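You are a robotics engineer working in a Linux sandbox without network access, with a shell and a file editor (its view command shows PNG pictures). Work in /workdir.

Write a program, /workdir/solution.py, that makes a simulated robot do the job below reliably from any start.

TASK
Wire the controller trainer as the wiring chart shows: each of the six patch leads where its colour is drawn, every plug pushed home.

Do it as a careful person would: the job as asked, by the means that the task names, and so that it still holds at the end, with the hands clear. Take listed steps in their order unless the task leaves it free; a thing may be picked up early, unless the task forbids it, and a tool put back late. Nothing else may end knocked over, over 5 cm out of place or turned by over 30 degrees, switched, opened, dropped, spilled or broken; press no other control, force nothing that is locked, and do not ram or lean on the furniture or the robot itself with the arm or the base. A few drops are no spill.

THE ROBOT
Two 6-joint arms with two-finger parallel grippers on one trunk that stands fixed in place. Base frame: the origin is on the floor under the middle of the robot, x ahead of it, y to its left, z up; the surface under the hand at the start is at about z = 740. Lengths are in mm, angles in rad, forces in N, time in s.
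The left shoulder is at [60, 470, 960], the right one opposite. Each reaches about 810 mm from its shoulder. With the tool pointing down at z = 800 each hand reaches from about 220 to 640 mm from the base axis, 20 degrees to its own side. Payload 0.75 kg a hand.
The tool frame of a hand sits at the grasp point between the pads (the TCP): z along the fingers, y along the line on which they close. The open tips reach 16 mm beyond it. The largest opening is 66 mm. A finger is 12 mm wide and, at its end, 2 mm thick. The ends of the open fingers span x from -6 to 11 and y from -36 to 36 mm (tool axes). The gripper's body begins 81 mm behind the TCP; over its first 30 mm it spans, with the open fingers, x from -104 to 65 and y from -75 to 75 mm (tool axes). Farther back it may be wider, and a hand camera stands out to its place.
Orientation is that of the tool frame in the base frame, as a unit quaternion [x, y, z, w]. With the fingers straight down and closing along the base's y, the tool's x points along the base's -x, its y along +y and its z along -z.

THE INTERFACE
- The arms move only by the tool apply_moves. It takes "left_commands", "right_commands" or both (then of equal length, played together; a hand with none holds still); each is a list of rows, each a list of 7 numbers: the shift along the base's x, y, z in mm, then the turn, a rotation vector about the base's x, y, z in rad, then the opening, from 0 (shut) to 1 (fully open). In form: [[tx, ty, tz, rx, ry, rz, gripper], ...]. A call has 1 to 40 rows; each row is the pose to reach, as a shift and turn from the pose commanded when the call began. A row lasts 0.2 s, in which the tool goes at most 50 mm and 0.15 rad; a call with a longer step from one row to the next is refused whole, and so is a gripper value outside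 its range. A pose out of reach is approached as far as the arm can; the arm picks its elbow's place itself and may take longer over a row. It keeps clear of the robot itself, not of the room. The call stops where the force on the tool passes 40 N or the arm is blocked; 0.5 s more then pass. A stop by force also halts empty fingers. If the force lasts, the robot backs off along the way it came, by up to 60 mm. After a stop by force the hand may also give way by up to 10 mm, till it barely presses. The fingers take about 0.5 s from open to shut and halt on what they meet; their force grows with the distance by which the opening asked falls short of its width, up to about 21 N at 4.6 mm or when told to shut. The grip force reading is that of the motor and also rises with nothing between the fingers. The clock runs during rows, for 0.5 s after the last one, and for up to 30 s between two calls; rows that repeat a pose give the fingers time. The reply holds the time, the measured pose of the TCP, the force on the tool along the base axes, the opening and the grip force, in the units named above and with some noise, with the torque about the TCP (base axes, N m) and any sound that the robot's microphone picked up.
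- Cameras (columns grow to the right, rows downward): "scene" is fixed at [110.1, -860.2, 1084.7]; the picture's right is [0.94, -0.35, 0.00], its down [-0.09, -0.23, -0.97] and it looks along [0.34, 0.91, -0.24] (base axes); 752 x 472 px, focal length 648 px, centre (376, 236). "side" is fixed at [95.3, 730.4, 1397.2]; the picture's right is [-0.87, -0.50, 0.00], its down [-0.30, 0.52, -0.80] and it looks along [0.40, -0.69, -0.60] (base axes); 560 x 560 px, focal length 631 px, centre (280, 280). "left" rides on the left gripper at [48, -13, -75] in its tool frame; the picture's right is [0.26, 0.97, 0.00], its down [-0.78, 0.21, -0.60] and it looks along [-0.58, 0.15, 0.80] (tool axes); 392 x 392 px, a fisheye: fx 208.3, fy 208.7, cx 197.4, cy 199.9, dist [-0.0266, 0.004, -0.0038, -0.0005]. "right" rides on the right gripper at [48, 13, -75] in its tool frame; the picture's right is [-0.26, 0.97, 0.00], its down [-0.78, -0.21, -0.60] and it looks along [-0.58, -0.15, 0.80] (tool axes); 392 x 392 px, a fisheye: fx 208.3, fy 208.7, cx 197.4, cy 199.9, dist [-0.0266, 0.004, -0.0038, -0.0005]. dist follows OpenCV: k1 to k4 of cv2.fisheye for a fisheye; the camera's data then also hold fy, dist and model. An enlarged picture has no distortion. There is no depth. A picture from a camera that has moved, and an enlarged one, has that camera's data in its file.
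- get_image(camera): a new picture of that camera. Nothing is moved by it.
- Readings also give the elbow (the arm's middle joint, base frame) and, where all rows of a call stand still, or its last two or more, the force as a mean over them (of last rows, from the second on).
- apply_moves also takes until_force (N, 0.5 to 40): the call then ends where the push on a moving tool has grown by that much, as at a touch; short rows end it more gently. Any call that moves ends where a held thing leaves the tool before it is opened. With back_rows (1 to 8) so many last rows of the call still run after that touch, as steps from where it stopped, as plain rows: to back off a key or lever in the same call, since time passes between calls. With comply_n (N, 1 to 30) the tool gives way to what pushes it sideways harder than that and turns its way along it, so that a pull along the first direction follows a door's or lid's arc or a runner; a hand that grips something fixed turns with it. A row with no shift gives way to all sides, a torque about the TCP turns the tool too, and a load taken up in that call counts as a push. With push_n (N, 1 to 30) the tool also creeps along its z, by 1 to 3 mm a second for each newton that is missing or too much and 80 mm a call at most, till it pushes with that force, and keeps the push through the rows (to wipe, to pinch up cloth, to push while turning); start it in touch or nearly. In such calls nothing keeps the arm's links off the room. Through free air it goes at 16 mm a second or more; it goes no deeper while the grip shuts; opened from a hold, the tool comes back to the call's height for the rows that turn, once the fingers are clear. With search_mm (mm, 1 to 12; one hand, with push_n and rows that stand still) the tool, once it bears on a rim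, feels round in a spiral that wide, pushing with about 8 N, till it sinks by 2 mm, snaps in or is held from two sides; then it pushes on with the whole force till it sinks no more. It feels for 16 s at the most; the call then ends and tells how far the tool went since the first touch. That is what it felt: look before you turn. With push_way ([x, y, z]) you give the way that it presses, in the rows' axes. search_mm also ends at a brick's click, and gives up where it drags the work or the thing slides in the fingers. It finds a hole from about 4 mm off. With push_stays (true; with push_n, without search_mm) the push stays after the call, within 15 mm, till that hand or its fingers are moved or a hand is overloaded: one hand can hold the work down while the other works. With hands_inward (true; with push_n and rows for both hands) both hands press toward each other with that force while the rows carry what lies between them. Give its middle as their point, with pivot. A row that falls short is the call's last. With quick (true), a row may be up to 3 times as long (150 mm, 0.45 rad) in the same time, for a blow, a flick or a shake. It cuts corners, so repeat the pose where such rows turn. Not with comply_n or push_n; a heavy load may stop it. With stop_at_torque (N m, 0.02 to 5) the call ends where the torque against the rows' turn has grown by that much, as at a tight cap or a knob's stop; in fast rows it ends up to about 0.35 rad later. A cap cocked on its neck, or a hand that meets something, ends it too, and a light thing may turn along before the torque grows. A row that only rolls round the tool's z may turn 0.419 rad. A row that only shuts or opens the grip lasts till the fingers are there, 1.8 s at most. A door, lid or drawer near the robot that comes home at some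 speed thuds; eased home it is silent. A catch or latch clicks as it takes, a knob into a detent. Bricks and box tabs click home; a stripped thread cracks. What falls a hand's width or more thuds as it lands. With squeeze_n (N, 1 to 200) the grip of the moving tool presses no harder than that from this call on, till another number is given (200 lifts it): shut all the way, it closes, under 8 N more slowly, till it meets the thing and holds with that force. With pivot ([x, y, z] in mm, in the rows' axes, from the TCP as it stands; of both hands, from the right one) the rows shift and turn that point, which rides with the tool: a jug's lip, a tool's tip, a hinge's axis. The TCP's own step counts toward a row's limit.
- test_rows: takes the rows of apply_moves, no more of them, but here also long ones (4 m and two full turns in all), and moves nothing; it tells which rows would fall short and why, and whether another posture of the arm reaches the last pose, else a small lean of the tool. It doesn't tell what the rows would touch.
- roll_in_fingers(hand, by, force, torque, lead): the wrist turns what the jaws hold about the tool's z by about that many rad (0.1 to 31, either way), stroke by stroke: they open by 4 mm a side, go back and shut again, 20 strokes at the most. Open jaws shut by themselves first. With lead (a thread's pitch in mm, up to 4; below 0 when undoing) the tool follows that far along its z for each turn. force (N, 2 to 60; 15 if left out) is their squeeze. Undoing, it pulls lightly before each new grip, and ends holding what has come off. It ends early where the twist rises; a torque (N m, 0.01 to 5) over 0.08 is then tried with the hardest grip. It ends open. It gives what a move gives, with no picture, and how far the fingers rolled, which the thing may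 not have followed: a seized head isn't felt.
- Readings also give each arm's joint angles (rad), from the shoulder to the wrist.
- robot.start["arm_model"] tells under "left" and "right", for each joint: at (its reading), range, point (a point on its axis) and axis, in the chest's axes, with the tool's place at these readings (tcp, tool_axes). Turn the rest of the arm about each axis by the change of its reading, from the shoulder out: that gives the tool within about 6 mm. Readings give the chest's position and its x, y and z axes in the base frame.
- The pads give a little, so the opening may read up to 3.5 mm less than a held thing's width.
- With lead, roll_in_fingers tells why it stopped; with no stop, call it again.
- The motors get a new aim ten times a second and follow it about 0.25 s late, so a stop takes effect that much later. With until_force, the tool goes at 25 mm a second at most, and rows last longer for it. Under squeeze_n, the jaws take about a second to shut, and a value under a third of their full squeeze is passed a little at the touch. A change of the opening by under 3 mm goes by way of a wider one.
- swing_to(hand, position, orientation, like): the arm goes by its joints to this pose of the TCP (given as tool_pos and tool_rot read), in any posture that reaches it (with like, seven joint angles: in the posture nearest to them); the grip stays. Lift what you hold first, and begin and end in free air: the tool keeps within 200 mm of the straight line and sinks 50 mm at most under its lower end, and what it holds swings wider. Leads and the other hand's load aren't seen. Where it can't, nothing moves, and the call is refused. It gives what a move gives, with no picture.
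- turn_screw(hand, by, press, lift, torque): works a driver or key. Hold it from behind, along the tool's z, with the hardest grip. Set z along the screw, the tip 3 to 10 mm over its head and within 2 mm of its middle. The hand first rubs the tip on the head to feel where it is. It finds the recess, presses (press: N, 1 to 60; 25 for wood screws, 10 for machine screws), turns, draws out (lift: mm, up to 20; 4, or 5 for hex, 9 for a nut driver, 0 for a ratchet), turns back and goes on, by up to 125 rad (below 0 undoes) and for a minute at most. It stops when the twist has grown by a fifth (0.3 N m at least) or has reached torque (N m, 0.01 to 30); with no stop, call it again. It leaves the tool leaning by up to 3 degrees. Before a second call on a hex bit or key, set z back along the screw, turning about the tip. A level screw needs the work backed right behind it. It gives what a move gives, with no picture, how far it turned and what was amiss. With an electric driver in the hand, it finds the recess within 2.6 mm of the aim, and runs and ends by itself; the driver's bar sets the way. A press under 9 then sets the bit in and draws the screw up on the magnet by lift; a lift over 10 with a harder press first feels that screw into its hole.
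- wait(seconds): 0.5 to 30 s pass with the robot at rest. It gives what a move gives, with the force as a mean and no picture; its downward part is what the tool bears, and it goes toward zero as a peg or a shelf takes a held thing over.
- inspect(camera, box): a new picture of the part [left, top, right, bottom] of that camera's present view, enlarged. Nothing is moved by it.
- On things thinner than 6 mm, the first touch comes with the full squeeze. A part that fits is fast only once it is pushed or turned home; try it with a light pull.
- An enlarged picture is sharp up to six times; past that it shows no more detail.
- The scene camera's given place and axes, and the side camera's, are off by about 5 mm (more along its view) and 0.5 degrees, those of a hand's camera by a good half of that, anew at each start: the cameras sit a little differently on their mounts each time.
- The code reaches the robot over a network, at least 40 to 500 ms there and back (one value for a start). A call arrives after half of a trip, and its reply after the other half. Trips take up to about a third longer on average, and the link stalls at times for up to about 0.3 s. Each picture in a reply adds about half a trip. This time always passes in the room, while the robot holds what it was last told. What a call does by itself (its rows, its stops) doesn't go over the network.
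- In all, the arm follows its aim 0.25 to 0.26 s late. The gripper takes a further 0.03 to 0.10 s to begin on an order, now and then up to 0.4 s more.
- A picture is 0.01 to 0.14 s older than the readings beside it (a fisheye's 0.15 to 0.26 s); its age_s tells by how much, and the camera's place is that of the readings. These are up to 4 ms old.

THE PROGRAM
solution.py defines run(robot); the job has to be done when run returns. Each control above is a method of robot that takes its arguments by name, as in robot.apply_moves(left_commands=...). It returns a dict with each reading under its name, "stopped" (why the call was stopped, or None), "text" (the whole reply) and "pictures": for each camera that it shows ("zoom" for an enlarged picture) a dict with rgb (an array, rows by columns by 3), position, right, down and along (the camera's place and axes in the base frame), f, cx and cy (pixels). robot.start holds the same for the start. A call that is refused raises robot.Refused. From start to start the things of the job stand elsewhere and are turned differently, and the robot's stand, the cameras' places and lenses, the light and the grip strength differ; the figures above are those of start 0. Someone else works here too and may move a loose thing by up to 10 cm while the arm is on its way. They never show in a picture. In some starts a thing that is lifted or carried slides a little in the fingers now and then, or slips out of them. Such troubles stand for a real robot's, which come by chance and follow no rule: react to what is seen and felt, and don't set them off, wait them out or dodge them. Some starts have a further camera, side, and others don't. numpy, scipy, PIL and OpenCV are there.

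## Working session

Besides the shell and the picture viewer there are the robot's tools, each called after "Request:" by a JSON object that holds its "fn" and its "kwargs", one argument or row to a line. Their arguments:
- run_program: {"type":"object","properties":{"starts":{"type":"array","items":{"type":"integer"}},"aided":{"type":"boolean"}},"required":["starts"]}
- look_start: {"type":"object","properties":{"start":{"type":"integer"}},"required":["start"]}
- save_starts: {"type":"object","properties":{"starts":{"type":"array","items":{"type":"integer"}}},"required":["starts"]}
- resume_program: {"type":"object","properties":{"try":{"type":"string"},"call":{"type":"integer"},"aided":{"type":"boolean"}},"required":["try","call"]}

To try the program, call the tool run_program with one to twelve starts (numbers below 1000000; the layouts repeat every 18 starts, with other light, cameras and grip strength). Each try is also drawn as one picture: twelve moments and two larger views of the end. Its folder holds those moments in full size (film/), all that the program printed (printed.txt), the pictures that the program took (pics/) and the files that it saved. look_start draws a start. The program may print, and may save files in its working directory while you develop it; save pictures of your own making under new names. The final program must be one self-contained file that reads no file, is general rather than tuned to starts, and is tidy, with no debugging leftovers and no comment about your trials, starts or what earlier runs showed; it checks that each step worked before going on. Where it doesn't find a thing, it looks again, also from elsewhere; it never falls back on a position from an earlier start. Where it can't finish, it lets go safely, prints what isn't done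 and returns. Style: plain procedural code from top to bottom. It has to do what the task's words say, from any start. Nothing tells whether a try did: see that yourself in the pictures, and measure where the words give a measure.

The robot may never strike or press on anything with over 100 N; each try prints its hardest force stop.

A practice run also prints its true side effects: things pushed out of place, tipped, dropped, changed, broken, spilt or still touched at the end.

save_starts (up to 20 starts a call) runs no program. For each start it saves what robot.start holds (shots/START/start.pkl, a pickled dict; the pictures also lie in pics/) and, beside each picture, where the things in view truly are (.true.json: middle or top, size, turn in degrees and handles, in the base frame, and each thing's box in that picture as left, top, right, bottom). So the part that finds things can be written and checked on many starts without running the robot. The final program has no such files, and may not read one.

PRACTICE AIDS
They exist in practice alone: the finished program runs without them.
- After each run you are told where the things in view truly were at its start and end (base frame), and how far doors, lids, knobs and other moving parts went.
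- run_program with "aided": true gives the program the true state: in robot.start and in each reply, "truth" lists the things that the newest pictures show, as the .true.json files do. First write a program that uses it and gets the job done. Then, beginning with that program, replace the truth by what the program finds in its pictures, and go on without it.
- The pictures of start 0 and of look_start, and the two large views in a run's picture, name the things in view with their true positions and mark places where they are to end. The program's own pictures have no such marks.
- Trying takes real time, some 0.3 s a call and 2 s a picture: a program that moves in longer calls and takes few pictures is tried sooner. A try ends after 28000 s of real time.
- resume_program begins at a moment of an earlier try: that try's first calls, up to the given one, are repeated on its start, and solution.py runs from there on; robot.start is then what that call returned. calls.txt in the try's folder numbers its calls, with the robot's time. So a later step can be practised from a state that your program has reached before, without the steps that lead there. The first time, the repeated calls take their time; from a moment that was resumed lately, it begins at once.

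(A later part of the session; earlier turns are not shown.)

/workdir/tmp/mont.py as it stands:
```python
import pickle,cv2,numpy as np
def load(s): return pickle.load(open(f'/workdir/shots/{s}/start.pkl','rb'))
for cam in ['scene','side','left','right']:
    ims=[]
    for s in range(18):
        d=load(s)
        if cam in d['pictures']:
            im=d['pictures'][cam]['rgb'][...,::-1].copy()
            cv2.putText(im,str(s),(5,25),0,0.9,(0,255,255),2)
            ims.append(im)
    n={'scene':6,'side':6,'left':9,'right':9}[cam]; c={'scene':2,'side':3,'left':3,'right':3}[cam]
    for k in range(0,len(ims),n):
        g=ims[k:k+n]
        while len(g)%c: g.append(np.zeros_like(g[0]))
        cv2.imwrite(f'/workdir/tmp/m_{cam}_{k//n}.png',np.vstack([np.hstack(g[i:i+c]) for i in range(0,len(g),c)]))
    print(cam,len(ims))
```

```bash
cd /workdir/dev; cat p2.py p3.py
```

```text
from p1 import *
#CUT


def outline_mask(view, solids):
    """A mask of the picture: 0 where one of these convex solids, given by its corners, lies."""
    mask = np.ones(view["rgb"].shape[:2], np.uint8)
    for corners in solids:
        hull = cv2.convexHull(np.clip(project(view, np.array(corners, float)), -9000, 9000).astype(np.int32))
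        cv2.fillConvexPoly(mask, hull, 0)
    return mask


def in_sight(view, margin=0.025):
    """A mask of the picture: 1 where the hand's own fingers do not hide the room."""
    eye, camera = mount(view["hand"], state["offsets"][view["hand"]][6:])
    solids = [[(x, side * (view["gap"] / 2 + y), z) for x0, x1, thick, z in part for x in (x0, x1) for y in (0, thick)]
              for side in (1, -1) for part in (FINGER[:4], FINGER[3:])]
    solids.append(list(itertools.product((-25, 22), (-60, 60), (-72, -78))))
    mask = outline_mask(dict(view, place=eye, axes=camera), solids)
    return (cv2.distanceTransform(mask, cv2.DIST_L2, 3) > margin * view["f"]).astype(np.float32)


def flatten(view, middle, axes, half, step, shown=1):
    """A plane as seen square on, with a mask of what is in sight. Rows run along its x, columns along its y."""
    x, y = (step * np.arange(-int(h / step), int(h / step) + 1) for h in half)
    pixels = project(view, middle + x[:, None, None] * axes[:, 0] + y[None, :, None] * axes[:, 1])
    shrink = step * view["f"] / length(middle - view["place"])
    image = cv2.GaussianBlur(view["rgb"].astype(np.float32), (0, 0), max(0.3, 0.35 * shrink))
    return sample(image, pixels), (sample(in_sight(view) * shown, pixels) > 0.99).astype(np.float32)


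def edges_along(values):
    """For each row of samples: where it changes most, as a fraction of the row, and by how much."""
    rows = np.arange(len(values))
    k = np.clip(values.argmax(1), 1, values.shape[1] - 2)
    before, peak, after = values[rows, k - 1], values[rows, k], values[rows, k + 1]
    shift = np.clip(0.5 * (before - after) / np.minimum(before - 2 * peak + after, -1e-9), -1, 1)
    return (k + shift + 1) / (values.shape[1] + 1), peak


# ---------------------------------------------------------------- the trainer

def contrast(image, mask):
    """Local light and dark of a flattened picture, whatever the exposure."""
    grey = np.log(image.mean(-1) + 8)
    around = cv2.GaussianBlur(grey * mask, (0, 0), 5) / (cv2.GaussianBlur(mask, (0, 0), 5) + 1e-6)
    return cv2.GaussianBlur(np.tanh(3 * (grey - around)) * mask, (0, 0), 0.8)


def drawn_panel():
    """The trainer's top as it is known before it has been seen: light fields with dark rings."""
    x, y = np.meshgrid(np.arange(-100, 101, 2.0), np.arange(-134, 135, 2.0), indexing="ij")
    image = np.where((np.abs(x) > 31) & (np.abs(x) < 86) & (np.abs(y) < 125), 200, 130)
    image[(np.abs(x) > 58) & (np.abs(x) < 83) & (np.abs(y) < 120)] = 140
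    for socket in SOCKETS:
        image[np.hypot(x - socket[0], y - socket[1]) < RING] = 55
    return contrast(image[..., None].astype(np.float32), np.ones(x.shape, np.float32))


def match_panel(view, middle, axes, reach, swing):
    """Slides and turns the panel's pattern over the picture, near a pose; gives the best pose."""
    pattern = state["pattern"]
    half = np.array(pattern.shape) - 1.0 + reach
    best = (-np.inf, middle, axes)
    for angle in np.arange(-swing, swing + 0.01, 0.04):
        turned = axes @ about_z(angle)
        image, mask = flatten(view, middle, turned, half, 2)
        covered = cv2.matchTemplate(mask, pattern ** 2, cv2.TM_CCORR) + 0.1 * (pattern ** 2).sum()
        scores = cv2.matchTemplate(contrast(image, mask), pattern, cv2.TM_CCORR) / covered ** 0.75
        if scores.max() > best[0]:
            shift = 2 * (np.array(np.unravel_index(scores.argmax(), scores.shape)) - np.array(scores.shape) // 2)
            best = (scores.max(), middle + turned[:, :2] @ shift, turned)
    return best[1:]


def likeness(view, middle, axes):
    """How well the picture agrees with the panel's pattern at this pose, from -1 to 1."""
    image, mask = flatten(view, middle, axes, np.array(state["pattern"].shape) - 1.0, 2)
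    seen, pattern = contrast(image, mask), state["pattern"] * mask
    return (seen * pattern).sum() / np.sqrt((seen ** 2).sum() * (pattern ** 2).sum() + 1e-6)


def fit_rings(view, middle, axes, reaches=(6, 4, 2.5, 2), stiff=0.02):
    """Refines the panel's pose on the rims of its rings; also gives the share of each rim that fits."""
    outward = np.tile([about_z(a)[:, 0] for a in np.arange(32) * np.pi / 16], (12, 1))
    centres = np.repeat(SOCKETS, 32, 0)
    grey = cv2.GaussianBlur(view["rgb"].astype(np.float32).mean(-1), (0, 0), 0.7)
    mask = in_sight(view)
    pivot = SOCKETS[np.argmin(length((middle + SOCKETS @ axes.T - view["place"]) @ view["axes"][:, :2]))]

    def moved(x):
        turned = turn(x[3:] / 100) @ axes
        return middle + axes @ pivot - turned @ pivot + x[:3], turned

    def misfit(x, index, directions, weight):
        m, a = moved(x)
        eye, d = (view["place"] - m) @ a, directions @ a
        return np.r_[weight * (length(eye - d * eye[2] / d[:, 2:] - centres[index]) - RING), stiff * x * np.repeat([0.2, 1], 3)]

    x = np.zeros(6)
    for reach in reaches:
        m, a = moved(x)
        radii = np.r_[RING + np.linspace(-reach, reach, 21), RING - 3, RING + 2.5]
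        pixels = project(view, m + (centres[:, None] + radii[:, None] * outward[:, None]) @ a.T)
        values = sample(grey, pixels) + 5
        where, _ = edges_along(values[:, 2:21] - values[:, :19])
        dark, light = np.minimum(values[:, 21], values[:, :11].min(1)), values[:, [20, 22]].max(1)
        index = np.flatnonzero((sample(mask, pixels).min(1) > 0.99) & (light > 1.5 * dark))
        span = (pixels[:, 20] - pixels[:, 0])[index]
        rim = index, rays(view, pixels[index, 0] + where[index, None] * span), np.minimum(1, length(span) / (3 * reach))
        x = least_squares(misfit, x, args=rim, loss="cauchy", f_scale=reach / 8).x
    return (*moved(x), np.bincount(index[np.abs(misfit(x, *rim)[:-6]) < 0.4] // 32, minlength=12) / 32)


def locate_panel(view, middle, axes, reach, swing):
    """The panel's pose in a picture, with the share of each ring's rim that fits and its likeness."""
    middle, axes, _ = fit_rings(view, *match_panel(view, middle, axes, reach, swing), reaches=(6, 4))
    options = []
    for columns in (0, -1, 1, -2, 2):
        found = fit_rings(view, middle + 42 * columns * axes[:, 1], axes, reaches=(3, 2))
        options.append((*found, likeness(view, *found[:2])))
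    return max(options, key=lambda option: option[3] + 0.05 * option[2].sum())


def calibrate(sightings):
    """Finds the joints' offsets, the cameras' places on the hands and the trainer's pose from rings that were seen."""
    spread = np.tile([0.015, 0.008, 0.008, 0.04, 0.025, 0.025, 3, 3, 3], 2)

    def unpack(x):
        offsets = dict(zip(SIDE, (x[4:] * spread).reshape(2, 9)))
        return offsets, (x[:3] + UP * (TABLE_Z + TRAINER_HEIGHT), about_z(x[3] / 100))

    def misfit(x):
        offsets, (middle, axes) = unpack(x)
        errors = [x[4:], x[2:3] / 4]
        for hand, read, sockets, directions in sightings:
            eye, camera = camera_pose(hand, read, offsets[hand])
            errors.append(np.cross(middle + SOCKETS[sockets] @ axes.T - eye, directions @ camera.T).ravel() / 0.8)
        return np.concatenate(errors)

    middle, axes = state["panel"]
    guess = np.r_[middle[:2], 0, 100 * heading(axes[:, 0]), np.zeros(18)]
    state["offsets"], state["panel"] = unpack(least_squares(misfit, guess, loss="soft_l1", f_scale=2).x)


def sight_trainer(hand, q, middle, axes, reach, swing, rings):
    """Looks at the trainer from these joint angles; gives the picture and what it shows, if so many rings are in it."""
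    if not travel(hand, q, table_z() + 160):
        return None
    view = look(hand, around(middle, 130 + reach))
    middle, axes, shares, alike = locate_panel(view, middle, axes, reach + 10, swing)
    sockets = np.flatnonzero(shares > 0.6)
    return (view, middle, axes, sockets) if alike > 0.7 and len(sockets) >= rings and axes[2, 2] > 0.98 else None


def find_trainer():
    """Finds the trainer, learns its look and calibrates both arms on it; tells whether that worked."""
    state["pattern"] = drawn_panel()
    level = TABLE_Z + TRAINER_HEIGHT
    places = [("right", 440, -20), ("right", 440, -170), ("left", 440, 110), ("left", 420, 270), ("right", 420, -330)]
    while places:
        hand, x, y = places.pop(0)
        park(OTHER[hand])
        target = np.array([x, y, level])
        options = view_poses(hand, target, 370)
        found = options and sight_trainer(hand, options[0], target, np.eye(3), 170, 0.52, 6)
        for q in (view_poses(hand, found[1], 320)[:5] if found else []):
            if len(found[3]) < 12:
                found = sight_trainer(hand, q, found[1], found[2], 60, 0.08, 12) or found
        if found and len(found[3]) == 12:
            break
    else:
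        return False
    state["panel"] = found[1] * FLAT + level * UP, about_z(heading(found[2][:, 0]))
    sightings, flats = [], []
    for hand in (hand, OTHER[hand]):
        park(OTHER[hand])
        visited = [joints(hand)]
        for distance, slant in ((300, 0.25), (250, 0.5), (260, 0), (230, 0.75), (280, 0.25), (240, 0.5), (0, 0)):
            if found:
                view, middle, axes, sockets = found
                directions = unit(middle + SOCKETS[sockets] @ axes.T - view["place"]) @ view["axes"]
                sightings.append((view["hand"], view["read"], sockets, directions))
                calibrate(sightings)
                flats.append(flatten(view, middle, axes, np.array(state["pattern"].shape) - 1.0, 2))
                state["pattern"] = sum(contrast(*flat) for flat in flats) / np.maximum(sum(m for _, m in flats), 1)
            options = distance and view_poses(hand, state["panel"][0], distance, (slant, slant + 0.25))
            found = None
            if options:
                visited.append(max(options, key=lambda q: min(np.abs(q - v).sum() for v in visited)))
                found = sight_trainer(hand, visited[-1], *state["panel"], 45, 0.08, 6)
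        if sum(sighting[0] == hand for sighting in sightings) < 3:
            return False
    state["edge"] = max(state["panel"][0][0] - 200, 185)  # the table reaches at least this far toward the robot
    state['sightings']=sightings#DBG
    return True


def begin(robot):
    level = TABLE_Z + TRAINER_HEIGHT
    state.clear()
    state.update(robot=robot, reading=robot.start, gap={hand: OPENING for hand in SIDE},
                 offsets={hand: np.zeros(9) for hand in SIDE}, seated={}, wood={}, loose={}, tried=[], failed=[],
                 cables=np.zeros((1, 3)), stirred=False, heard="", loosened=set(), drift={hand: np.zeros(3) for hand in SIDE}, views=[], note=[],
                 panel=(np.array([450.0, 0, level]), np.eye(3)),
                 chart=(np.array([800.0, 0, 800]), np.eye(3), np.array([160.0, 350, 250])))
    state["lens"] = {hand: ([picture["cx"], picture["cy"]], picture["f"], len(picture["rgb"]))
                     for hand, picture in robot.start.get("pictures", {}).items()}
from p2 import *
#CUT


# ---------------------------------------------------------------- seeing plugs

def tints(rgb):
    """Red against green, blue against green and lightness, as logarithms."""
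    log = np.log(rgb + np.float32(10))
    return np.stack([log[..., 0] - log[..., 1], log[..., 2] - log[..., 1], 0.5 * log.mean(-1)], -1)


def box_corners(middle, axes, half):
    return middle + np.array(list(itertools.product(*zip(-half, half)))) @ axes.T


def top_view(view, middle, radius):
    """The level plane through a point from above: tints against the wood, and masks of what shows of it.

    The first mask takes in the trainer's walls, before which a plug may lean; the second leaves them out.
    """
    panel, axes = state["panel"]
    solids = [box_corners(panel + axes @ (SOCKETS[socket] + 22 * UP), axes, np.array([7, 7, 24]))
              for socket in state["seated"]]
    on_table = middle[2] < panel[2] - 20
    trainer = box_corners(panel + axes @ TRAINER_MIDDLE, axes, TRAINER_HALF + 1) if on_table else solids[:0]
    if on_table:
        solids += [trainer[1::2], box_corners(*state["chart"])]
    image, mask = flatten(view, middle, np.eye(3), (radius, radius), STEP, outline_mask(view, solids))
    plane = flatten(view, middle, np.eye(3), (radius, radius), STEP, outline_mask(view, solids + [trainer]))[1] if on_table else mask
    image = tints(image)
    if on_table and plane.mean() > 0.3:
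        state["wood"].setdefault(view["hand"], []).append(np.median(image[plane > 0], axis=0))
    image -= np.median(state["wood"].get(view["hand"], [WOOD]), axis=0)
    light = np.where(plane > 0, image[..., 2], np.median(image[plane > 0, 2]) if plane.any() else 0)
    image[..., 2] -= cv2.medianBlur(np.clip(128 + 128 * light, 0, 255).astype(np.uint8), 45) / 128 - 1
    return image, mask, plane


def share_of(colour, image):
    """How much each pixel looks like a lead of this colour, from 0 to 1."""
    tint, (least, greatest) = np.float32(COLOURS[colour][:2]), COLOURS[colour][2:]
    chroma, light = image[..., :2], image[..., 2]
    amount = np.clip(chroma @ tint / (tint @ tint), 0, 2)
    stray = length(chroma - amount[..., None] * tint) / (0.12 + 0.15 * length(tint))
    return np.minimum(amount, 1) * np.exp(-stray ** 2) * np.clip(1 + np.minimum(light - least, greatest - light) / 0.12, 0, 1)


def note_cables(view, middle, radius):
    """Brings the list of spots on the table where a lead shows up to date, for the part that is in this picture."""
    middle = middle * FLAT + UP * (table_z() + 3)
    image, _, plane = top_view(view, middle, radius)
    shares = np.array([share_of(colour, image) for colour in COLOURS])
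    marked = (shares.max(0) > 0.75) * plane
    cells = np.argwhere(marked * cv2.blur(marked, (3, 3)) > 0.4)
    old = state["cables"]
    hidden = sample(plane, (old[None, :, 1::-1] - middle[1::-1]) / STEP + len(plane) / 2)[0] < 0.5
    new = np.c_[middle[:2] + STEP * (cells - len(plane) // 2), shares.argmax(0)[tuple(cells.T)]]
    state["cables"] = np.vstack([old[hidden], new])


def plug_pattern(angle):
    """Weights that add up to 1 over a lying plug, and to less over a cable or a broad patch of its colour."""
    x, y = np.meshgrid(*[STEP * np.arange(-28, 29)] * 2, indexing="ij")
    s, across = 30 - x * np.cos(angle) - y * np.sin(angle), np.abs(y * np.cos(angle) - x * np.sin(angle))
    parts = ((0.45, 15, 44, 0, 3), (0.45, 15, 44, 3, 5.3), (0.2, 46, 62, 0, 2), (-0.6, 2, 11.5, 2.5, 8),
             (-0.2, 2, 11.5, 0, 2.5), (-0.8, 12, 44, 8.5, 12), (-0.3, 50, 62, 5, 9))
    masks = [(weight, (s0 <= s) & (s <= s1) & (a0 <= across) & (across < a1)) for weight, s0, s1, a0, a1 in parts]
    return sum(weight * mask / mask.sum() for weight, mask in masks).astype(np.float32) / 1.1


def spot_plugs(view, colour, middle, radius):
    """Likely plugs of a colour that lie level about a point: their score, tip and pin direction, the best first."""
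    image, mask, plane = top_view(view, middle, radius)
    share, mask = share_of(colour, image), plane if colour == "black" else mask
    angles = np.arange(36) * np.pi / 18
    scores = np.array([cv2.filter2D(share * mask, -1, np.maximum(pattern, 0))
                       + cv2.filter2D(np.maximum(share * mask, 0.2 - mask), -1, np.minimum(pattern, 0))
                       for pattern in map(plug_pattern, angles)])
    best, found = scores.max(0), []
    while best.max() > 0.25 and len(found) < 4:
        row, column = np.unravel_index(best.argmax(), best.shape)
        pin = about_z(angles[scores[:, row, column].argmax()])[:, 0]
        place = middle + STEP * np.array([row - len(best) // 2, column - len(best) // 2, 0])
        found.append((best.max(), place + 30 * pin, pin))
        ends = [(int(column + k * pin[1] / STEP), int(row + k * pin[0] / STEP)) for k in (-22, 18)]
        cv2.line(best, *ends, 0, int(18 / STEP))
    return found


def plug_outline(tip, pin, eye, last):
    """Points on a plug's outline as seen from an eye, up to a distance from its tip, and their outward directions."""
    side = unit(np.cross(pin, eye - tip))
    front = np.cross(side, pin)
    s = np.r_[3:12, 16:44, 44.8, 45.5, 46.2, 49:57]
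    s = s[s < last, None]
    radius = np.interp(s, *PLUG.T)
    slope = np.interp(s + 0.5, *PLUG.T) - np.interp(s - 0.5, *PLUG.T)
    arc = np.radians(np.r_[-60:61:8])[:, None]
    points = [tip - s * pin + radius * side, tip - s * pin - radius * side,
              tip - 14 * pin + 5.2 * (np.sin(arc) * side + np.cos(arc) * front), tip + np.c_[[-0.4, 0, 0.4]] * side]
    return np.vstack(points), unit(np.vstack([slope * pin + side, slope * pin - side, np.tile(pin, (len(arc) + 3, 1))]))


def fit_plug(view, tip, pin, last=57, reaches=(4, 2, 1, 0.7), firm=(0.03, 0.05)):
    """Fits a plug's outline to the picture, holding its distance and its pitch as firmly as told.

    Gives the share of the outline that fits, the tip and the pin's direction.
    """
    if "tints" not in view:
        rgb = view["rgb"].astype(np.float32) + 20
        view.update(tints=cv2.GaussianBlur(tints(rgb) * np.float32([1, 1, 2.5]), (0, 0), 0.9), mask=in_sight(view, 0.005))
    eye = view["place"]
    sight = unit(tip - 25 * pin - eye)
    side = unit(np.cross(pin, sight))
    frame = np.array([side, np.cross(sight, side), sight])
    hold = np.array([0.01, 0.01, firm[0], 0.01, firm[1]])

    def moved(x):
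        way = unit(pin + (x[3] * side + x[4] * np.cross(side, pin)) / 25)
        return tip - 25 * pin + x[:3] @ frame + 25 * way, way

    def errors(x, edges, normals):
        return ((project(view, plug_outline(*moved(x), eye, last)[0]) - edges) * normals).sum(1)

    x = np.zeros(5)
    for reach in reaches:
        points, outward = plug_outline(*moved(x), eye, last)
        offsets = np.linspace(-1, 1, int(12 * reach) + 5)
        pixels = project(view, points[:, None] + reach * offsets[:, None] * outward[:, None])
        values = sample(view["tints"], pixels)
        where, strength = edges_along(length(values[:, 2:] - values[:, :-2]) * np.exp(-0.5 * offsets[1:-1] ** 2))
        span = pixels[:, -1] - pixels[:, 0]
        seen = sample(view["mask"], pixels).min(1) > 0.99
        edges = pixels[:, 0] + where[:, None] * span, 2 * reach * span / (length(span)[:, None] ** 2 + 1e-6)
        weight = np.clip(strength / 0.045, 0, 1) * seen
        error = errors(x, *edges)
        slopes = np.transpose([(errors(x + step, *edges) - error) / 0.01 for step in 0.01 * np.eye(5)])
        change = np.zeros(5)
        for scale in reach / np.array([2, 3, 4, 6, 6, 6]):
            trust = slopes.T * weight ** 2 / (1 + ((error + slopes @ change) / scale) ** 2)
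            change = -np.linalg.solve(trust @ slopes + np.diag(hold ** 2), trust @ error + hold ** 2 * x)
        x = x + change
    fits = (np.abs(errors(x, *edges)) < 0.25) & (weight > 0.4)
    sides = fits[:-19].sum() / max(seen[:-19].sum(), 0.5 * len(seen[:-19]))
    return (0.6 * sides + 0.4 * fits[-19:].mean(), *moved(x))
```

```bash
cd /workdir/dev; cat p4.py; cat rec.py; cat wrapper.py; cat ed.py; cat ../solution.py
```

```text
from p3 import *
#CUT


# ---------------------------------------------------------------- the chart

def locate_chart(view):
    """The pose of the panel's drawing on the chart, or None. The drawing is a little larger than the panel."""
    shrunk = dict(view, place=view["place"] / CHART_SCALE)
    panel = state["panel"][0]
    poses = [match_panel(shrunk, np.array([x, panel[1], table_z() + 146]) / CHART_SCALE,
                         about_z(yaw) @ about_y(-CHART_LEAN), (20, 170), 0)
             for x in panel[0] + np.arange(170, 400, 14) for yaw in np.arange(-0.4, 0.41, 0.1)]
    poses = [fit_rings(shrunk, *found)[:2] for found in sorted(poses, key=lambda found: -likeness(shrunk, *found))[:3]]
    middle, axes = max(poses, key=lambda found: likeness(shrunk, *found))
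    state['note'].append(('chart',round(likeness(shrunk, middle, axes),2),(middle*CHART_SCALE).round(),np.degrees([heading(-axes[:,2]),np.arccos(axes[2,2])]).round()))
    return (middle * CHART_SCALE, axes) if likeness(shrunk, middle, axes) > 0.5 else None


def read_dots(view, middle, axes):
    """The tints of the drawn sockets that are in sight, against the drawing as a whole."""
    image, mask = flatten(view, middle, axes * CHART_SCALE, (90, 130), 1)
    image = tints(image)
    image -= np.median(image[mask > 0], axis=0) + [-COLOURS["white"][0], -COLOURS["white"][1], 0]
    spots = [np.s_[int(x) + 87:int(x) + 94, int(y) + 127:int(y) + 134] for x, y, _ in SOCKETS]
    return {socket: np.median(image[spot], axis=(0, 1)) for socket, spot in enumerate(spots) if mask[spot].all()}


def pair_dots(dots):
    """The two sockets of each colour, or None if the dots' colours are not clear."""
    shares = np.array([share_of(colour, np.array([dots[socket] for socket in sorted(dots)])) for colour in COLOURS])
    ends, sockets = linear_sum_assignment(np.repeat(shares, 2, axis=0), maximize=True)
    state['note'].append(shares[ends // 2, sockets].round(2))
    if shares[ends // 2, sockets].min() < 0.35:
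        return None
    return dict(zip(COLOURS, np.sort(sockets.reshape(-1, 2)).tolist()))


def read_chart(hand):
    """Finds the chart and reads which sockets each colour joins; None if it can't be read."""
    target, dots = state["panel"][0] * FLAT + [260, 0, table_z() + 130], {}
    for attempt in range(8):
        park(OTHER[hand])
        options = view_poses(hand, target, 330, (0.9, 1.05, 1.2))
        if options and travel(hand, options[attempt // 2 * 3 % len(options)], table_z() + 200):
            view = look(hand, around(target, 250))
            found = locate_chart(view)
            if found:
                target, axes = found
                state["chart"] = target + axes @ CHART_MIDDLE, axes, CHART_HALF
                dots.update(read_dots(view, target, axes))
                wiring = len(dots) == len(SOCKETS) and pair_dots(dots)
                if wiring:
                    return wiring
        hand = OTHER[hand]
    return None
import pickle, numpy as np, cv2, os, time
np.set_printoptions(precision=1,suppress=True,linewidth=250)
class Rec:
    def __init__(s,robot): s.r=robot; s.start=robot.start; s.Refused=robot.Refused; s.log=[]; s.truth=robot.start.get('truth'); s.n=0; s.k=0; s.t=0; s.cams={c:dict({k:x for k,x in v.items() if k!='rgb'},size=v['rgb'].shape[:2]) for c,v in robot.start.get('pictures',{}).items() if c in('scene','side')}
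    def __getattr__(s,name):
        def f(**kw):
            r=getattr(s.r,name)(**kw); s.n+=1; s.t=r.get('time_s',s.t)
            s.log.append((name,kw,{k:v for k,v in r.items() if k!='pictures'}))
            if r.get('truth'): s.truth=r['truth']
            if r.get('stopped'): s.logger('STOPPED',r['stopped'])
            return r
        return f
    def logger(s,*a,view=None,plug=None,panel=None):
        import p3
        tag=''
        if view is not None:
            s.k+=1; tag=f' #{s.k}'; os.makedirs('dbg',exist_ok=True)
            pickle.dump((view,plug,panel),open(f'dbg/{s.k:03d}.pkl','wb'))
        for n in p3.state['note']: a=a+('NOTE',n)
        p3.state['note'].clear()
        with open('log.txt','a') as f: print(f'[{s.n} {s.t:.0f}s{tag}]',*a,file=f)
    def snap(s,name):
        import p3
        p3.state['cams']=s.cams
        pickle.dump({k:v for k,v in p3.state.items() if k not in('robot','reading','logger','views','sightings')},open(f'state_{s.n}.pkl','wb')); s.logger('=====',name)
    def shot(s,label):
        import p3
        m=p3.state['panel'][0]; ims=[]
        for cam in ('scene','side'):
            c=s.cams.get(cam)
            if not c: continue
            d=m+[-20,0,10]-np.array(c['position']); z=d@c['along']; u,v=c['cx']+c['f']*(d@c['right'])/z,c['cy']+c['f']*(d@c['down'])/z; h=c['f']*250/z
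            H,W=c['size']; box=[max(0,int(u-h)),max(0,int(v-h*.7)),min(W,int(u+h)),min(H,int(v+h*.7))]
            im=s.inspect(camera=cam,box=box)['pictures']['zoom']['rgb'][...,::-1]; os.makedirs('dbg',exist_ok=True); cv2.imwrite(f'dbg/shot_{s.n:04d}_{cam}_{label}.jpg',im)
    def save(s): pickle.dump(({k:v for k,v in s.start.items() if k!='pictures'},s.log),open('calls.pkl','wb'))
def restore(robot):
    """when resumed: load the state saved at the same robot time in an earlier run of this start"""
    import p3,glob
    t=robot.start.get('time_s',99)
    if t<1: return False
    start=os.getcwd().split('_start')[1]; want=open('/workdir/dev/resume.txt').read().split()
    f=[f'/workdir/runs/{w.split(":")[0]}/state_{w.split(":")[1]}.pkl' for w in want if w.split(':')[0].endswith('_start'+start)][0]
    p3.state.update(pickle.load(open(f,'rb'))); robot.n=int(f.split('state_')[1][:-4]); robot.t=t
    import json
    cams={c:json.load(open(g)) for c in ('left','right','scene','side') for g in glob.glob(os.path.dirname(f)+f'/pics/000_{c}.json')}
    if 'left' not in p3.state['lens']: p3.state['lens']={h:([cams[h]['cx'],cams[h]['cy']],cams[h]['f'],392) for h in ('left','right')}
    if 'cams' in p3.state: robot.cams=p3.state['cams']
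    else: robot.cams={c:dict(v,size=(472,752) if c=='scene' else (560,560)) for c,v in cams.items() if c in('scene','side')}; p3.state['cams']=robot.cams
    p3.state['reading']=robot.wait(seconds=0.5)
    return True
import sys, pickle, os, time, glob, traceback; sys.path.insert(0,'/workdir/dev')
import p6
from rec import Rec, restore
def run(robot):
    robot=Rec(robot)
    try: p6.run(robot); robot.shot('end')
    except Exception: p6.log(traceback.format_exc()); print(traceback.format_exc()[-300:])
    finally: print(len(p6.state['seated']),round(robot.t),round(time.process_time())); robot.save()
class F:
    def __init__(s,f): s.f=f; s.s=open(f).read()
    def rep(s,a,b,n=1):
        assert s.s.count(a)==n,(s.s.count(a),a); s.s=s.s.replace(a,b)
    def between(s,a,b,new):
        i=s.s.index(a); j=s.s.index(b,i+1) if b else len(s.s); s.s=s.s[:i]+new+s.s[j:]
    def save(s): open(s.f,'w').write(s.s)
import sys, pickle, os, time, glob, traceback; sys.path.insert(0,'/workdir/dev')
import p6
from p6 import *
from rec import Rec
CASES={'24':(236,'black','right',3,92,[25.2,0,36.2],50.4),'34':(362,'blue','left',1,-110,[28.1,-.5,33.4],50.8),
       '33':(654,'red','left',6,-115,[28.3,-1.8,31.9],53.6),'18':(997,'green','right',10,None,[32.5,-1.1,27.3],62.3)}
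def tz(robot,hand):
    p=pose(hand)[0]; T=[t for t in robot.truth if t['name']==state['colour']+' plug']; t=min(T,key=lambda t:length(np.array(t['centre'])-p))
    return round((sum(t['foot_top_z'])+t['centre'][2]-776-833-805)/3,1),t['tilt']
def views(robot,hand,socket,label):
    for r in (45,24):
        v=look(hand,around(sighted_place(socket)+(10 if r<30 else 0)*UP,r)); log('standing',label,socket,tz(robot,hand),view=v,panel=state['sighted'])
def sweep(hand,held,socket,bearing,radius):
    path=[joints(hand)]
    for k,a in enumerate(np.arange(0,9.5,0.4)):
        r=min(radius,5+4*k,max(4*(23-k),0)); z=1.5 if k==0 else -3
        path.append(inverse(hand,*upright_pose(held,sighted_place(socket)+r*about_z(bearing+a)[:,0]+z*UP,bearing),path[-1]))
    for part in (path[1:7],path[7:14],path[14:21],path[21:]):
        follow(hand,part); log('sweep',(in_room(hand,held)[0]-sighted_place(socket))@about_z(bearing),state['reading'][hand+'_ft_force'],view=look(hand,around(sighted_place(socket),45)))
def run(robot):
    s=os.getcwd().split('_start')[1]; n,colour,hand,socket,bearing,tip,ang=CASES[s]
    robot=Rec(robot)
    try:
        state.update(pickle.load(open(f'/workdir/runs/019_start{s}/state_{n}.pkl','rb')))
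        state.update(robot=robot,logger=robot.logger,colour=colour,note=[],views=[]); robot.cams=state['cams']; state['reading']=robot.wait(seconds=0.5)
        state['gap'][hand]=23; state['sighted']=state['panel']
        held=np.array(tip,float),about_y(np.radians(ang))[:,2]; bearing=heading(pose(hand)[1][:,2])
        see_socket(hand,socket,45)
        def tests():
            set_gap(hand,0); log('closed',width(hand),tz(robot,hand))
            press(hand,[13,17,21]); log('repress',state['heard'],tz(robot,hand))
            press(hand,[-4]); log('pull4',state['heard'],tz(robot,hand))
            press(hand,[13,17,21]); log('repress',state['heard'],tz(robot,hand))
            set_gap(hand,23); views(robot,hand,socket,'again')
        views(robot,hand,socket,'first'); tests()
        for radius in (13,20,26):
            set_gap(hand,0); press(hand,np.linspace(-12,-26,10)); log('out',state['heard'],tz(robot,hand))
            glide(hand,*upright_pose(held,sighted_place(socket)+22*UP,bearing),step=8)
            see_socket(hand,socket,45); held=see_held(hand,held,True) or held
            aimed=held[0]+state['drift'][hand],held[1]
            hover(hand,aimed,socket,bearing)
            sweep(hand,aimed,socket,bearing,radius)
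            see_socket(hand,socket,45); held=see_held(hand,held,True) or held
            if (in_room(hand,aimed)[0]-sighted_place(socket))[2]>-2.8: aimed=held[0]+true_tip(hand,held,socket),held[1]
            error=np.zeros(3)
            for k in range(5):
                error=in_room(hand,aimed)[0]-sighted_place(socket); log('slide',error@about_z(bearing),state['reading'][hand+'_ft_force'],tz(robot,hand))
                if error[2]<-2.8 or length(error*FLAT)<0.6: break
                glide(hand,*upright_pose(aimed,sighted_place(socket)-2*UP+0.3*error*FLAT,bearing),step=4)
            press(hand,[8]); error=in_room(hand,aimed)[0]-sighted_place(socket); log('peck',error@about_z(bearing),tz(robot,hand))
            if error[2]<-2.8:
                if 'snap' not in state['heard']: press(hand,[13,17,21,25])
                log('pressed',state['heard'],tz(robot,hand))
            else:
                glide(hand,pose(hand)[0]+6*UP,step=6); log('seat',seat(hand,held,socket,bearing))
            set_gap(hand,23); views(robot,hand,socket,'after'); robot.shot(f'r{radius}')
            if tz(robot,hand)[0]<1.4: break
        tests()
    except Exception: p6.log(traceback.format_exc()); print(traceback.format_exc()[-300:])
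    finally: robot.save()
```

```bash
cd /workdir/runs; cat 020_start24/log.txt | cut -c1-220 | head -70; ls 020_start*/dbg | head -80; cat ../dev/mont.py
```

```text
[2 594s #1] socket 0.47 1.7 [ 0.9 -0.6  0.2] [-0.1  0.1 -0.1]
[3 594s #2] standing first 3 (3.0, 1)
[4 594s #3] standing first 3 (3.0, 1)
[5 597s] closed 11.6 (3.3, 2)
[9 602s] repress  (1.3, 1) NOTE (13, [-0.9, -0.1, -0.7]) NOTE (17, [-1.0, -0.1, -1.5]) NOTE (21, [-1.4, -0.1, -2.6]) NOTE (0, [-1.4, 0.9, -2.2])
[11 605s] pull4  (2.0, 3) NOTE (-4, [0.0, 0.5, 0.5]) NOTE (0, [0.3, 0.4, 0.8])
[15 610s] repress  (1.0, 2) NOTE (13, [-0.1, -0.2, -0.1]) NOTE (17, [-0.5, -0.8, -2.1]) NOTE (21, [-0.4, -1.2, -2.5]) NOTE (0, [-0.3, -0.3, -1.6])
[17 612s #4] standing again 3 (2.3, 2)
[18 612s #5] standing again 3 (2.3, 2)
[24 621s] out pop (19.7, 10) NOTE (np.float64(-12.0), [0.5, 0.6, 1.2]) NOTE (np.float64(-13.555555555555555), [0.6, 0.6, 1.6]) NOTE (np.float64(-15.11111111111111), [0.6, 1.1, 2.7]) NOTE (np.float64(-16.666666666666668),
[26 623s #6] socket 1.0 2.8 [ 0.7 -0.7  0.5] [-0.1  0.1 -0.2]
[27 623s #7] held 0.31 0.64 [22.7  5.1 33.9] 51.0 16.5 24
[29 626s #8] socket 1.0 3.7 [ 1.2 -0.6  0.6] [-0.1  0.2 -0.1]
[29 626s] aim 8 [ 1.  -0.7 17.5]
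[30 629s] aim 5 [0.7 0.9 5.4]
[31 630s] aim 4 [0.3 0.1 4.8]
[33 633s #9] sweep [-3.8 10.1 -2.9] [-1.1, 0.8, 2.1]
[35 636s #10] sweep [ -2.  -13.7  -1.4] [0.9, -0.5, 0.0]
[37 640s #11] sweep [ 6.2 11.3 -2.8] [0.9, 0.3, 2.4]
[39 642s #12] sweep [-0.5  4.8 -3.5] [-1.8, 0.5, 0.8]
[40 642s #13] socket 0.66 2.5 [ 1.2 -0.6  0.4] [ 0.1  0.  -0.1]
[41 642s #14] held 0.55 0.61 [22.9  4.2 33.8] 51.8 13.1 24
[41 642s] slide [-0.6  4.8 -3.3] [-1.8, 0.5, 0.8] (12.0, 17)
[43 646s] peck [-0.3  4.7 -5.8] (9.7, 16) NOTE (8, [-0.1, 0.3, -2.4]) NOTE (0, [0.1, 0.3, -2.4])
[48 653s] pressed  (7.3, 19) NOTE (13, [0.1, -1.1, -1.4]) NOTE (17, [-0.1, -2.2, -2.2]) NOTE (21, [-0.1, -2.4, -2.6]) NOTE (25, [3.0, -6.7, -8.7]) NOTE (0, [3.6, -5.1, -7.9])
[50 654s #15] standing after 3 (9.3, 4)
[51 654s #16] standing after 3 (9.3, 4)
[57 661s] out  (27.7, 14) NOTE (np.float64(-12.0), [3.5, 5.8, 12.1]) NOTE (np.float64(-13.555555555555555), [4.9, 7.1, 26.6]) NOTE (0, [1.3, 0.5, 19.4])
[59 663s #17] socket 0.97 3.5 [ 1.1 -0.5  0.2] [-0.   0.1  0. ]
[60 663s #18] held 0.5 0.65 [22.9  3.7 33.7] 52.2 11.0 24
[62 666s #19] socket 0.97 3.0 [ 0.9 -1.   0.3] [-0.2  0.3  0. ]
[62 666s] aim 8 [ 1.2 -1.  17.1]
[63 668s] aim 5 [0.2 0.6 5.6]
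[65 671s #20] sweep [-8.2 18.9 -6.2] [2.1, 1.8, -0.8]
[67 674s #21] sweep [  1.7 -19.9  -0.5] [-1.5, -1.6, 1.0]
[69 677s #22] sweep [ 4.5 17.1 -7.6] [2.2, 1.2, 0.8]
[71 680s #23] sweep [-0.8 -1.   2.8] [-1.4, -0.7, -0.3]
[72 680s #24] socket 0.97 3.6 [ 1.2 -0.8  0.4] [ 0.   0.3 -0.1]
[73 680s #25] held 0.3 0.76 [16.7  0.3 30. ] 52.4 1.3 24
[73 680s] contact 31.8 [ 3.  30.3 -0. ]
[73 680s] slide [ 6.8 -2.9  8.1] [-1.4, -0.7, -0.3] (23.7, 11)
[74 683s] slide [ 3.1 -1.1 -0.2] [-2.2, -1.2, -0.1] (16.0, 1)
[75 685s] slide [ 1.3 -0.8 -1.9] [-1.0, 0.1, 0.4] (14.3, 1)
[76 687s] slide [ 0.5 -0.6 -2.4] [2.6, 0.7, 1.6] (13.7, 1)
[77 689s] slide [ 0.2 -0.7 -2.5] [0.0, -0.3, 2.7] (13.7, 1)
[80 693s] peck [-0.4  0.5 -2.5] (13.7, 1) NOTE (8, [-0.1, -0.2, -0.2]) NOTE (0, [0.1, -0.1, 0.1])
[83 697s #26] socket 0.94 2.5 [ 0.8 -0.   0.3] [ 0.2 -0.1 -0. ]
[83 697s] aim 8 [-0.2  2.5  6.5]
[84 699s] aim 5 [-0.9 -0.5  7.4]
[85 701s] aim 4 [ 0.9 -2.3  7.8]
[86 703s] aim 4 [ 0.5 -1.7  4.8]
[87 704s] aim 4 [ 0.3 -0.9  3.1]
[90 709s] peck miss [ 1.3 -2.  -0.2] 10.5 drift [0. 0. 0.] NOTE [1.0, -1.8, 0.1] NOTE (7, [0.0, 0.2, -0.7]) NOTE (0, [0.1, 0.2, -0.4])
[91 709s #27] socket 0.97 2.4 [ 1.  -0.3  0.3] [0.1 0.  0. ]
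[92 709s #28] held 0.69 0.75 [16.7 -0.  30. ] 52.6 0.1 24
[92 709s] contact -0.5 [2.  1.2 0. ]
[95 714s #29] socket 0.94 2.4 [ 0.8 -0.3  0.3] [ 0.2  0.1 -0.2]
[95 714s] aim 8 [-0.3 -0.4  4.6]
[98 719s] peck miss [-2.7 -0.  -4.3] 10.5 drift [ 0.2  0.1 -0.5] NOTE [1.9, -1.9, 5.6] NOTE (8, [-1.9, -4.7, -9.6]) NOTE (0, [-1.6, -4.3, -9.7])
[99 719s #30] socket 0.81 1.8 [ 1.  -0.6  0.2] [-0.1 -0.1 -0.2]
[100 719s #31] held 0.68 0.68 [16.7  0.1 30. ] 52.5 0.3 24
[100 719s] contact -12.3 [ -1.1 -13.4   0. ]
[103 723s #32] socket 0.94 2.5 [ 1.1 -0.2  0.3] [ 0.2 -0.2 -0.2]
[103 723s] aim 8 [0.5 0.7 7.7]
[104 726s] aim 5 [-0.1 -1.2  8. ]
[105 727s] aim 4 [ 1.2 -1.9  9. ]
[106 729s] aim 4 [ 1.5 -0.8  4.8]
[107 731s] aim 4 [ 0.6 -0.7  3.2]
[110 735s] peck miss [ 2.1 -1.1  2.3] 10.7 drift [ 2.   0.8 -6.7] NOTE [2.1, -1.2, 2.4] NOTE (10, [0.1, -0.2, -0.4]) NOTE (0, [0.0, 0.0, -0.1])
[111 735s #33] socket 0.88 2.4 [ 0.9 -0.1  0.1] [ 0.2 -0.4 -0.1]
001.pkl
002.pkl
003.pkl
004.pkl
005.pkl
006.pkl
007.pkl
008.pkl
009.pkl
010.pkl
011.pkl
012.pkl
013.pkl
014.pkl
015.pkl
016.pkl
017.pkl
018.pkl
019.pkl
020.pkl
021.pkl
022.pkl
023.pkl
024.pkl
025.pkl
026.pkl
027.pkl
028.pkl
029.pkl
030.pkl
031.pkl
032.pkl
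033.pkl
034.pkl
035.pkl
036.pkl
037.pkl
038.pkl
039.pkl
040.pkl
041.pkl
042.pkl
043.pkl
044.pkl
shot_0052_scene_r13.jpg
shot_0053_side_r13.jpg
shot_0140_scene_r20.jpg
shot_0141_side_r20.jpg
import cv2,glob,numpy as np,pickle,sys
from p3 import *
ims=[]
for a in sys.argv[2:]:
    s,k=a.split(':'); run=f'/workdir/runs/{sys.argv[1]}_start{s}'
    if k.isdigit():
        view,plug,panel=pickle.load(open(f'{run}/dbg/{int(k):03d}.pkl','rb')); im=view['rgb'][...,::-1].copy(); P=[]
        if plug is not None: P=plug_outline(*plug,view['place'],57)[0][::2]
        if panel is not None: P=np.vstack([panel[0]+around(q,9)@panel[1].T for q in SOCKETS])
        for p in (project(view,P) if len(P) else []): cv2.circle(im,tuple(np.clip(p,-999,999).astype(int)),1,(255,0,255),-1)
    else:
        im=cv2.imread(sorted(glob.glob(f'{run}/dbg/shot*{k}*'))[-1]); h,w=im.shape[:2]; im=cv2.resize(im,(392,int(392*h/w)),interpolation=cv2.INTER_AREA)[:392]; im=np.vstack([im,np.zeros((392-len(im),392,3),np.uint8)])
    cv2.putText(im,a,(3,14),0,.5,(0,255,255),1); ims.append(im)
while len(ims)%4 and len(ims)>4: ims.append(ims[0]*0)
cv2.imwrite('/workdir/tmp/a.png',np.vstack([np.hstack(ims[i:i+4]) for i in range(0,len(ims),4)]))
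```

```bash
cd /workdir/dev; python mont.py 020 24:2 24:3 24:4 24:5 24:15 24:16 24:43 24:44; tail -12 ../runs/020_start24/log.txt | cut -c1-200; ls ../runs | tail -5
```

```text
[134 767s #39] socket 0.91 2.5 [ 1.1 -0.4  0.3] [0.1 0.1 0. ]
[135 767s #40] held 0.58 0.57 [16.6  0.2 29.9] 52.5 1.1 24
[135 767s] contact -0.2 [ 2.8 10.8  0. ]
[136 770s] seat False
[138 771s #41] standing after 3 (-8.3, 90)
[139 771s #42] standing after 3 (-8.3, 90)
[142 774s] closed 0.0 (-8.3, 90)
[146 780s] repress  (-8.3, 90) NOTE (13, [-2.0, -1.7, -6.5]) NOTE (17, [-4.6, 0.9, -7.8]) NOTE (21, [-4.4, 0.6, -8.0]) NOTE (0, [-3.3, 0.8, -6.8])
[148 782s] pull4  (-8.3, 90) NOTE (-4, [2.4, -0.7, 1.3]) NOTE (0, [2.8, -1.0, 1.3])
[152 788s] repress  (-8.3, 90) NOTE (13, [-1.5, -0.8, -2.9]) NOTE (17, [-4.9, 1.8, -3.8]) NOTE (21, [-4.4, 1.0, -3.9]) NOTE (0, [-3.3, 0.8, -3.3])
[154 789s #43] standing again 3 (-8.3, 90)
[155 789s #44] standing again 3 (-8.3, 90)
019_start32
019_start33
019_start34
019_start35
020_start24
```

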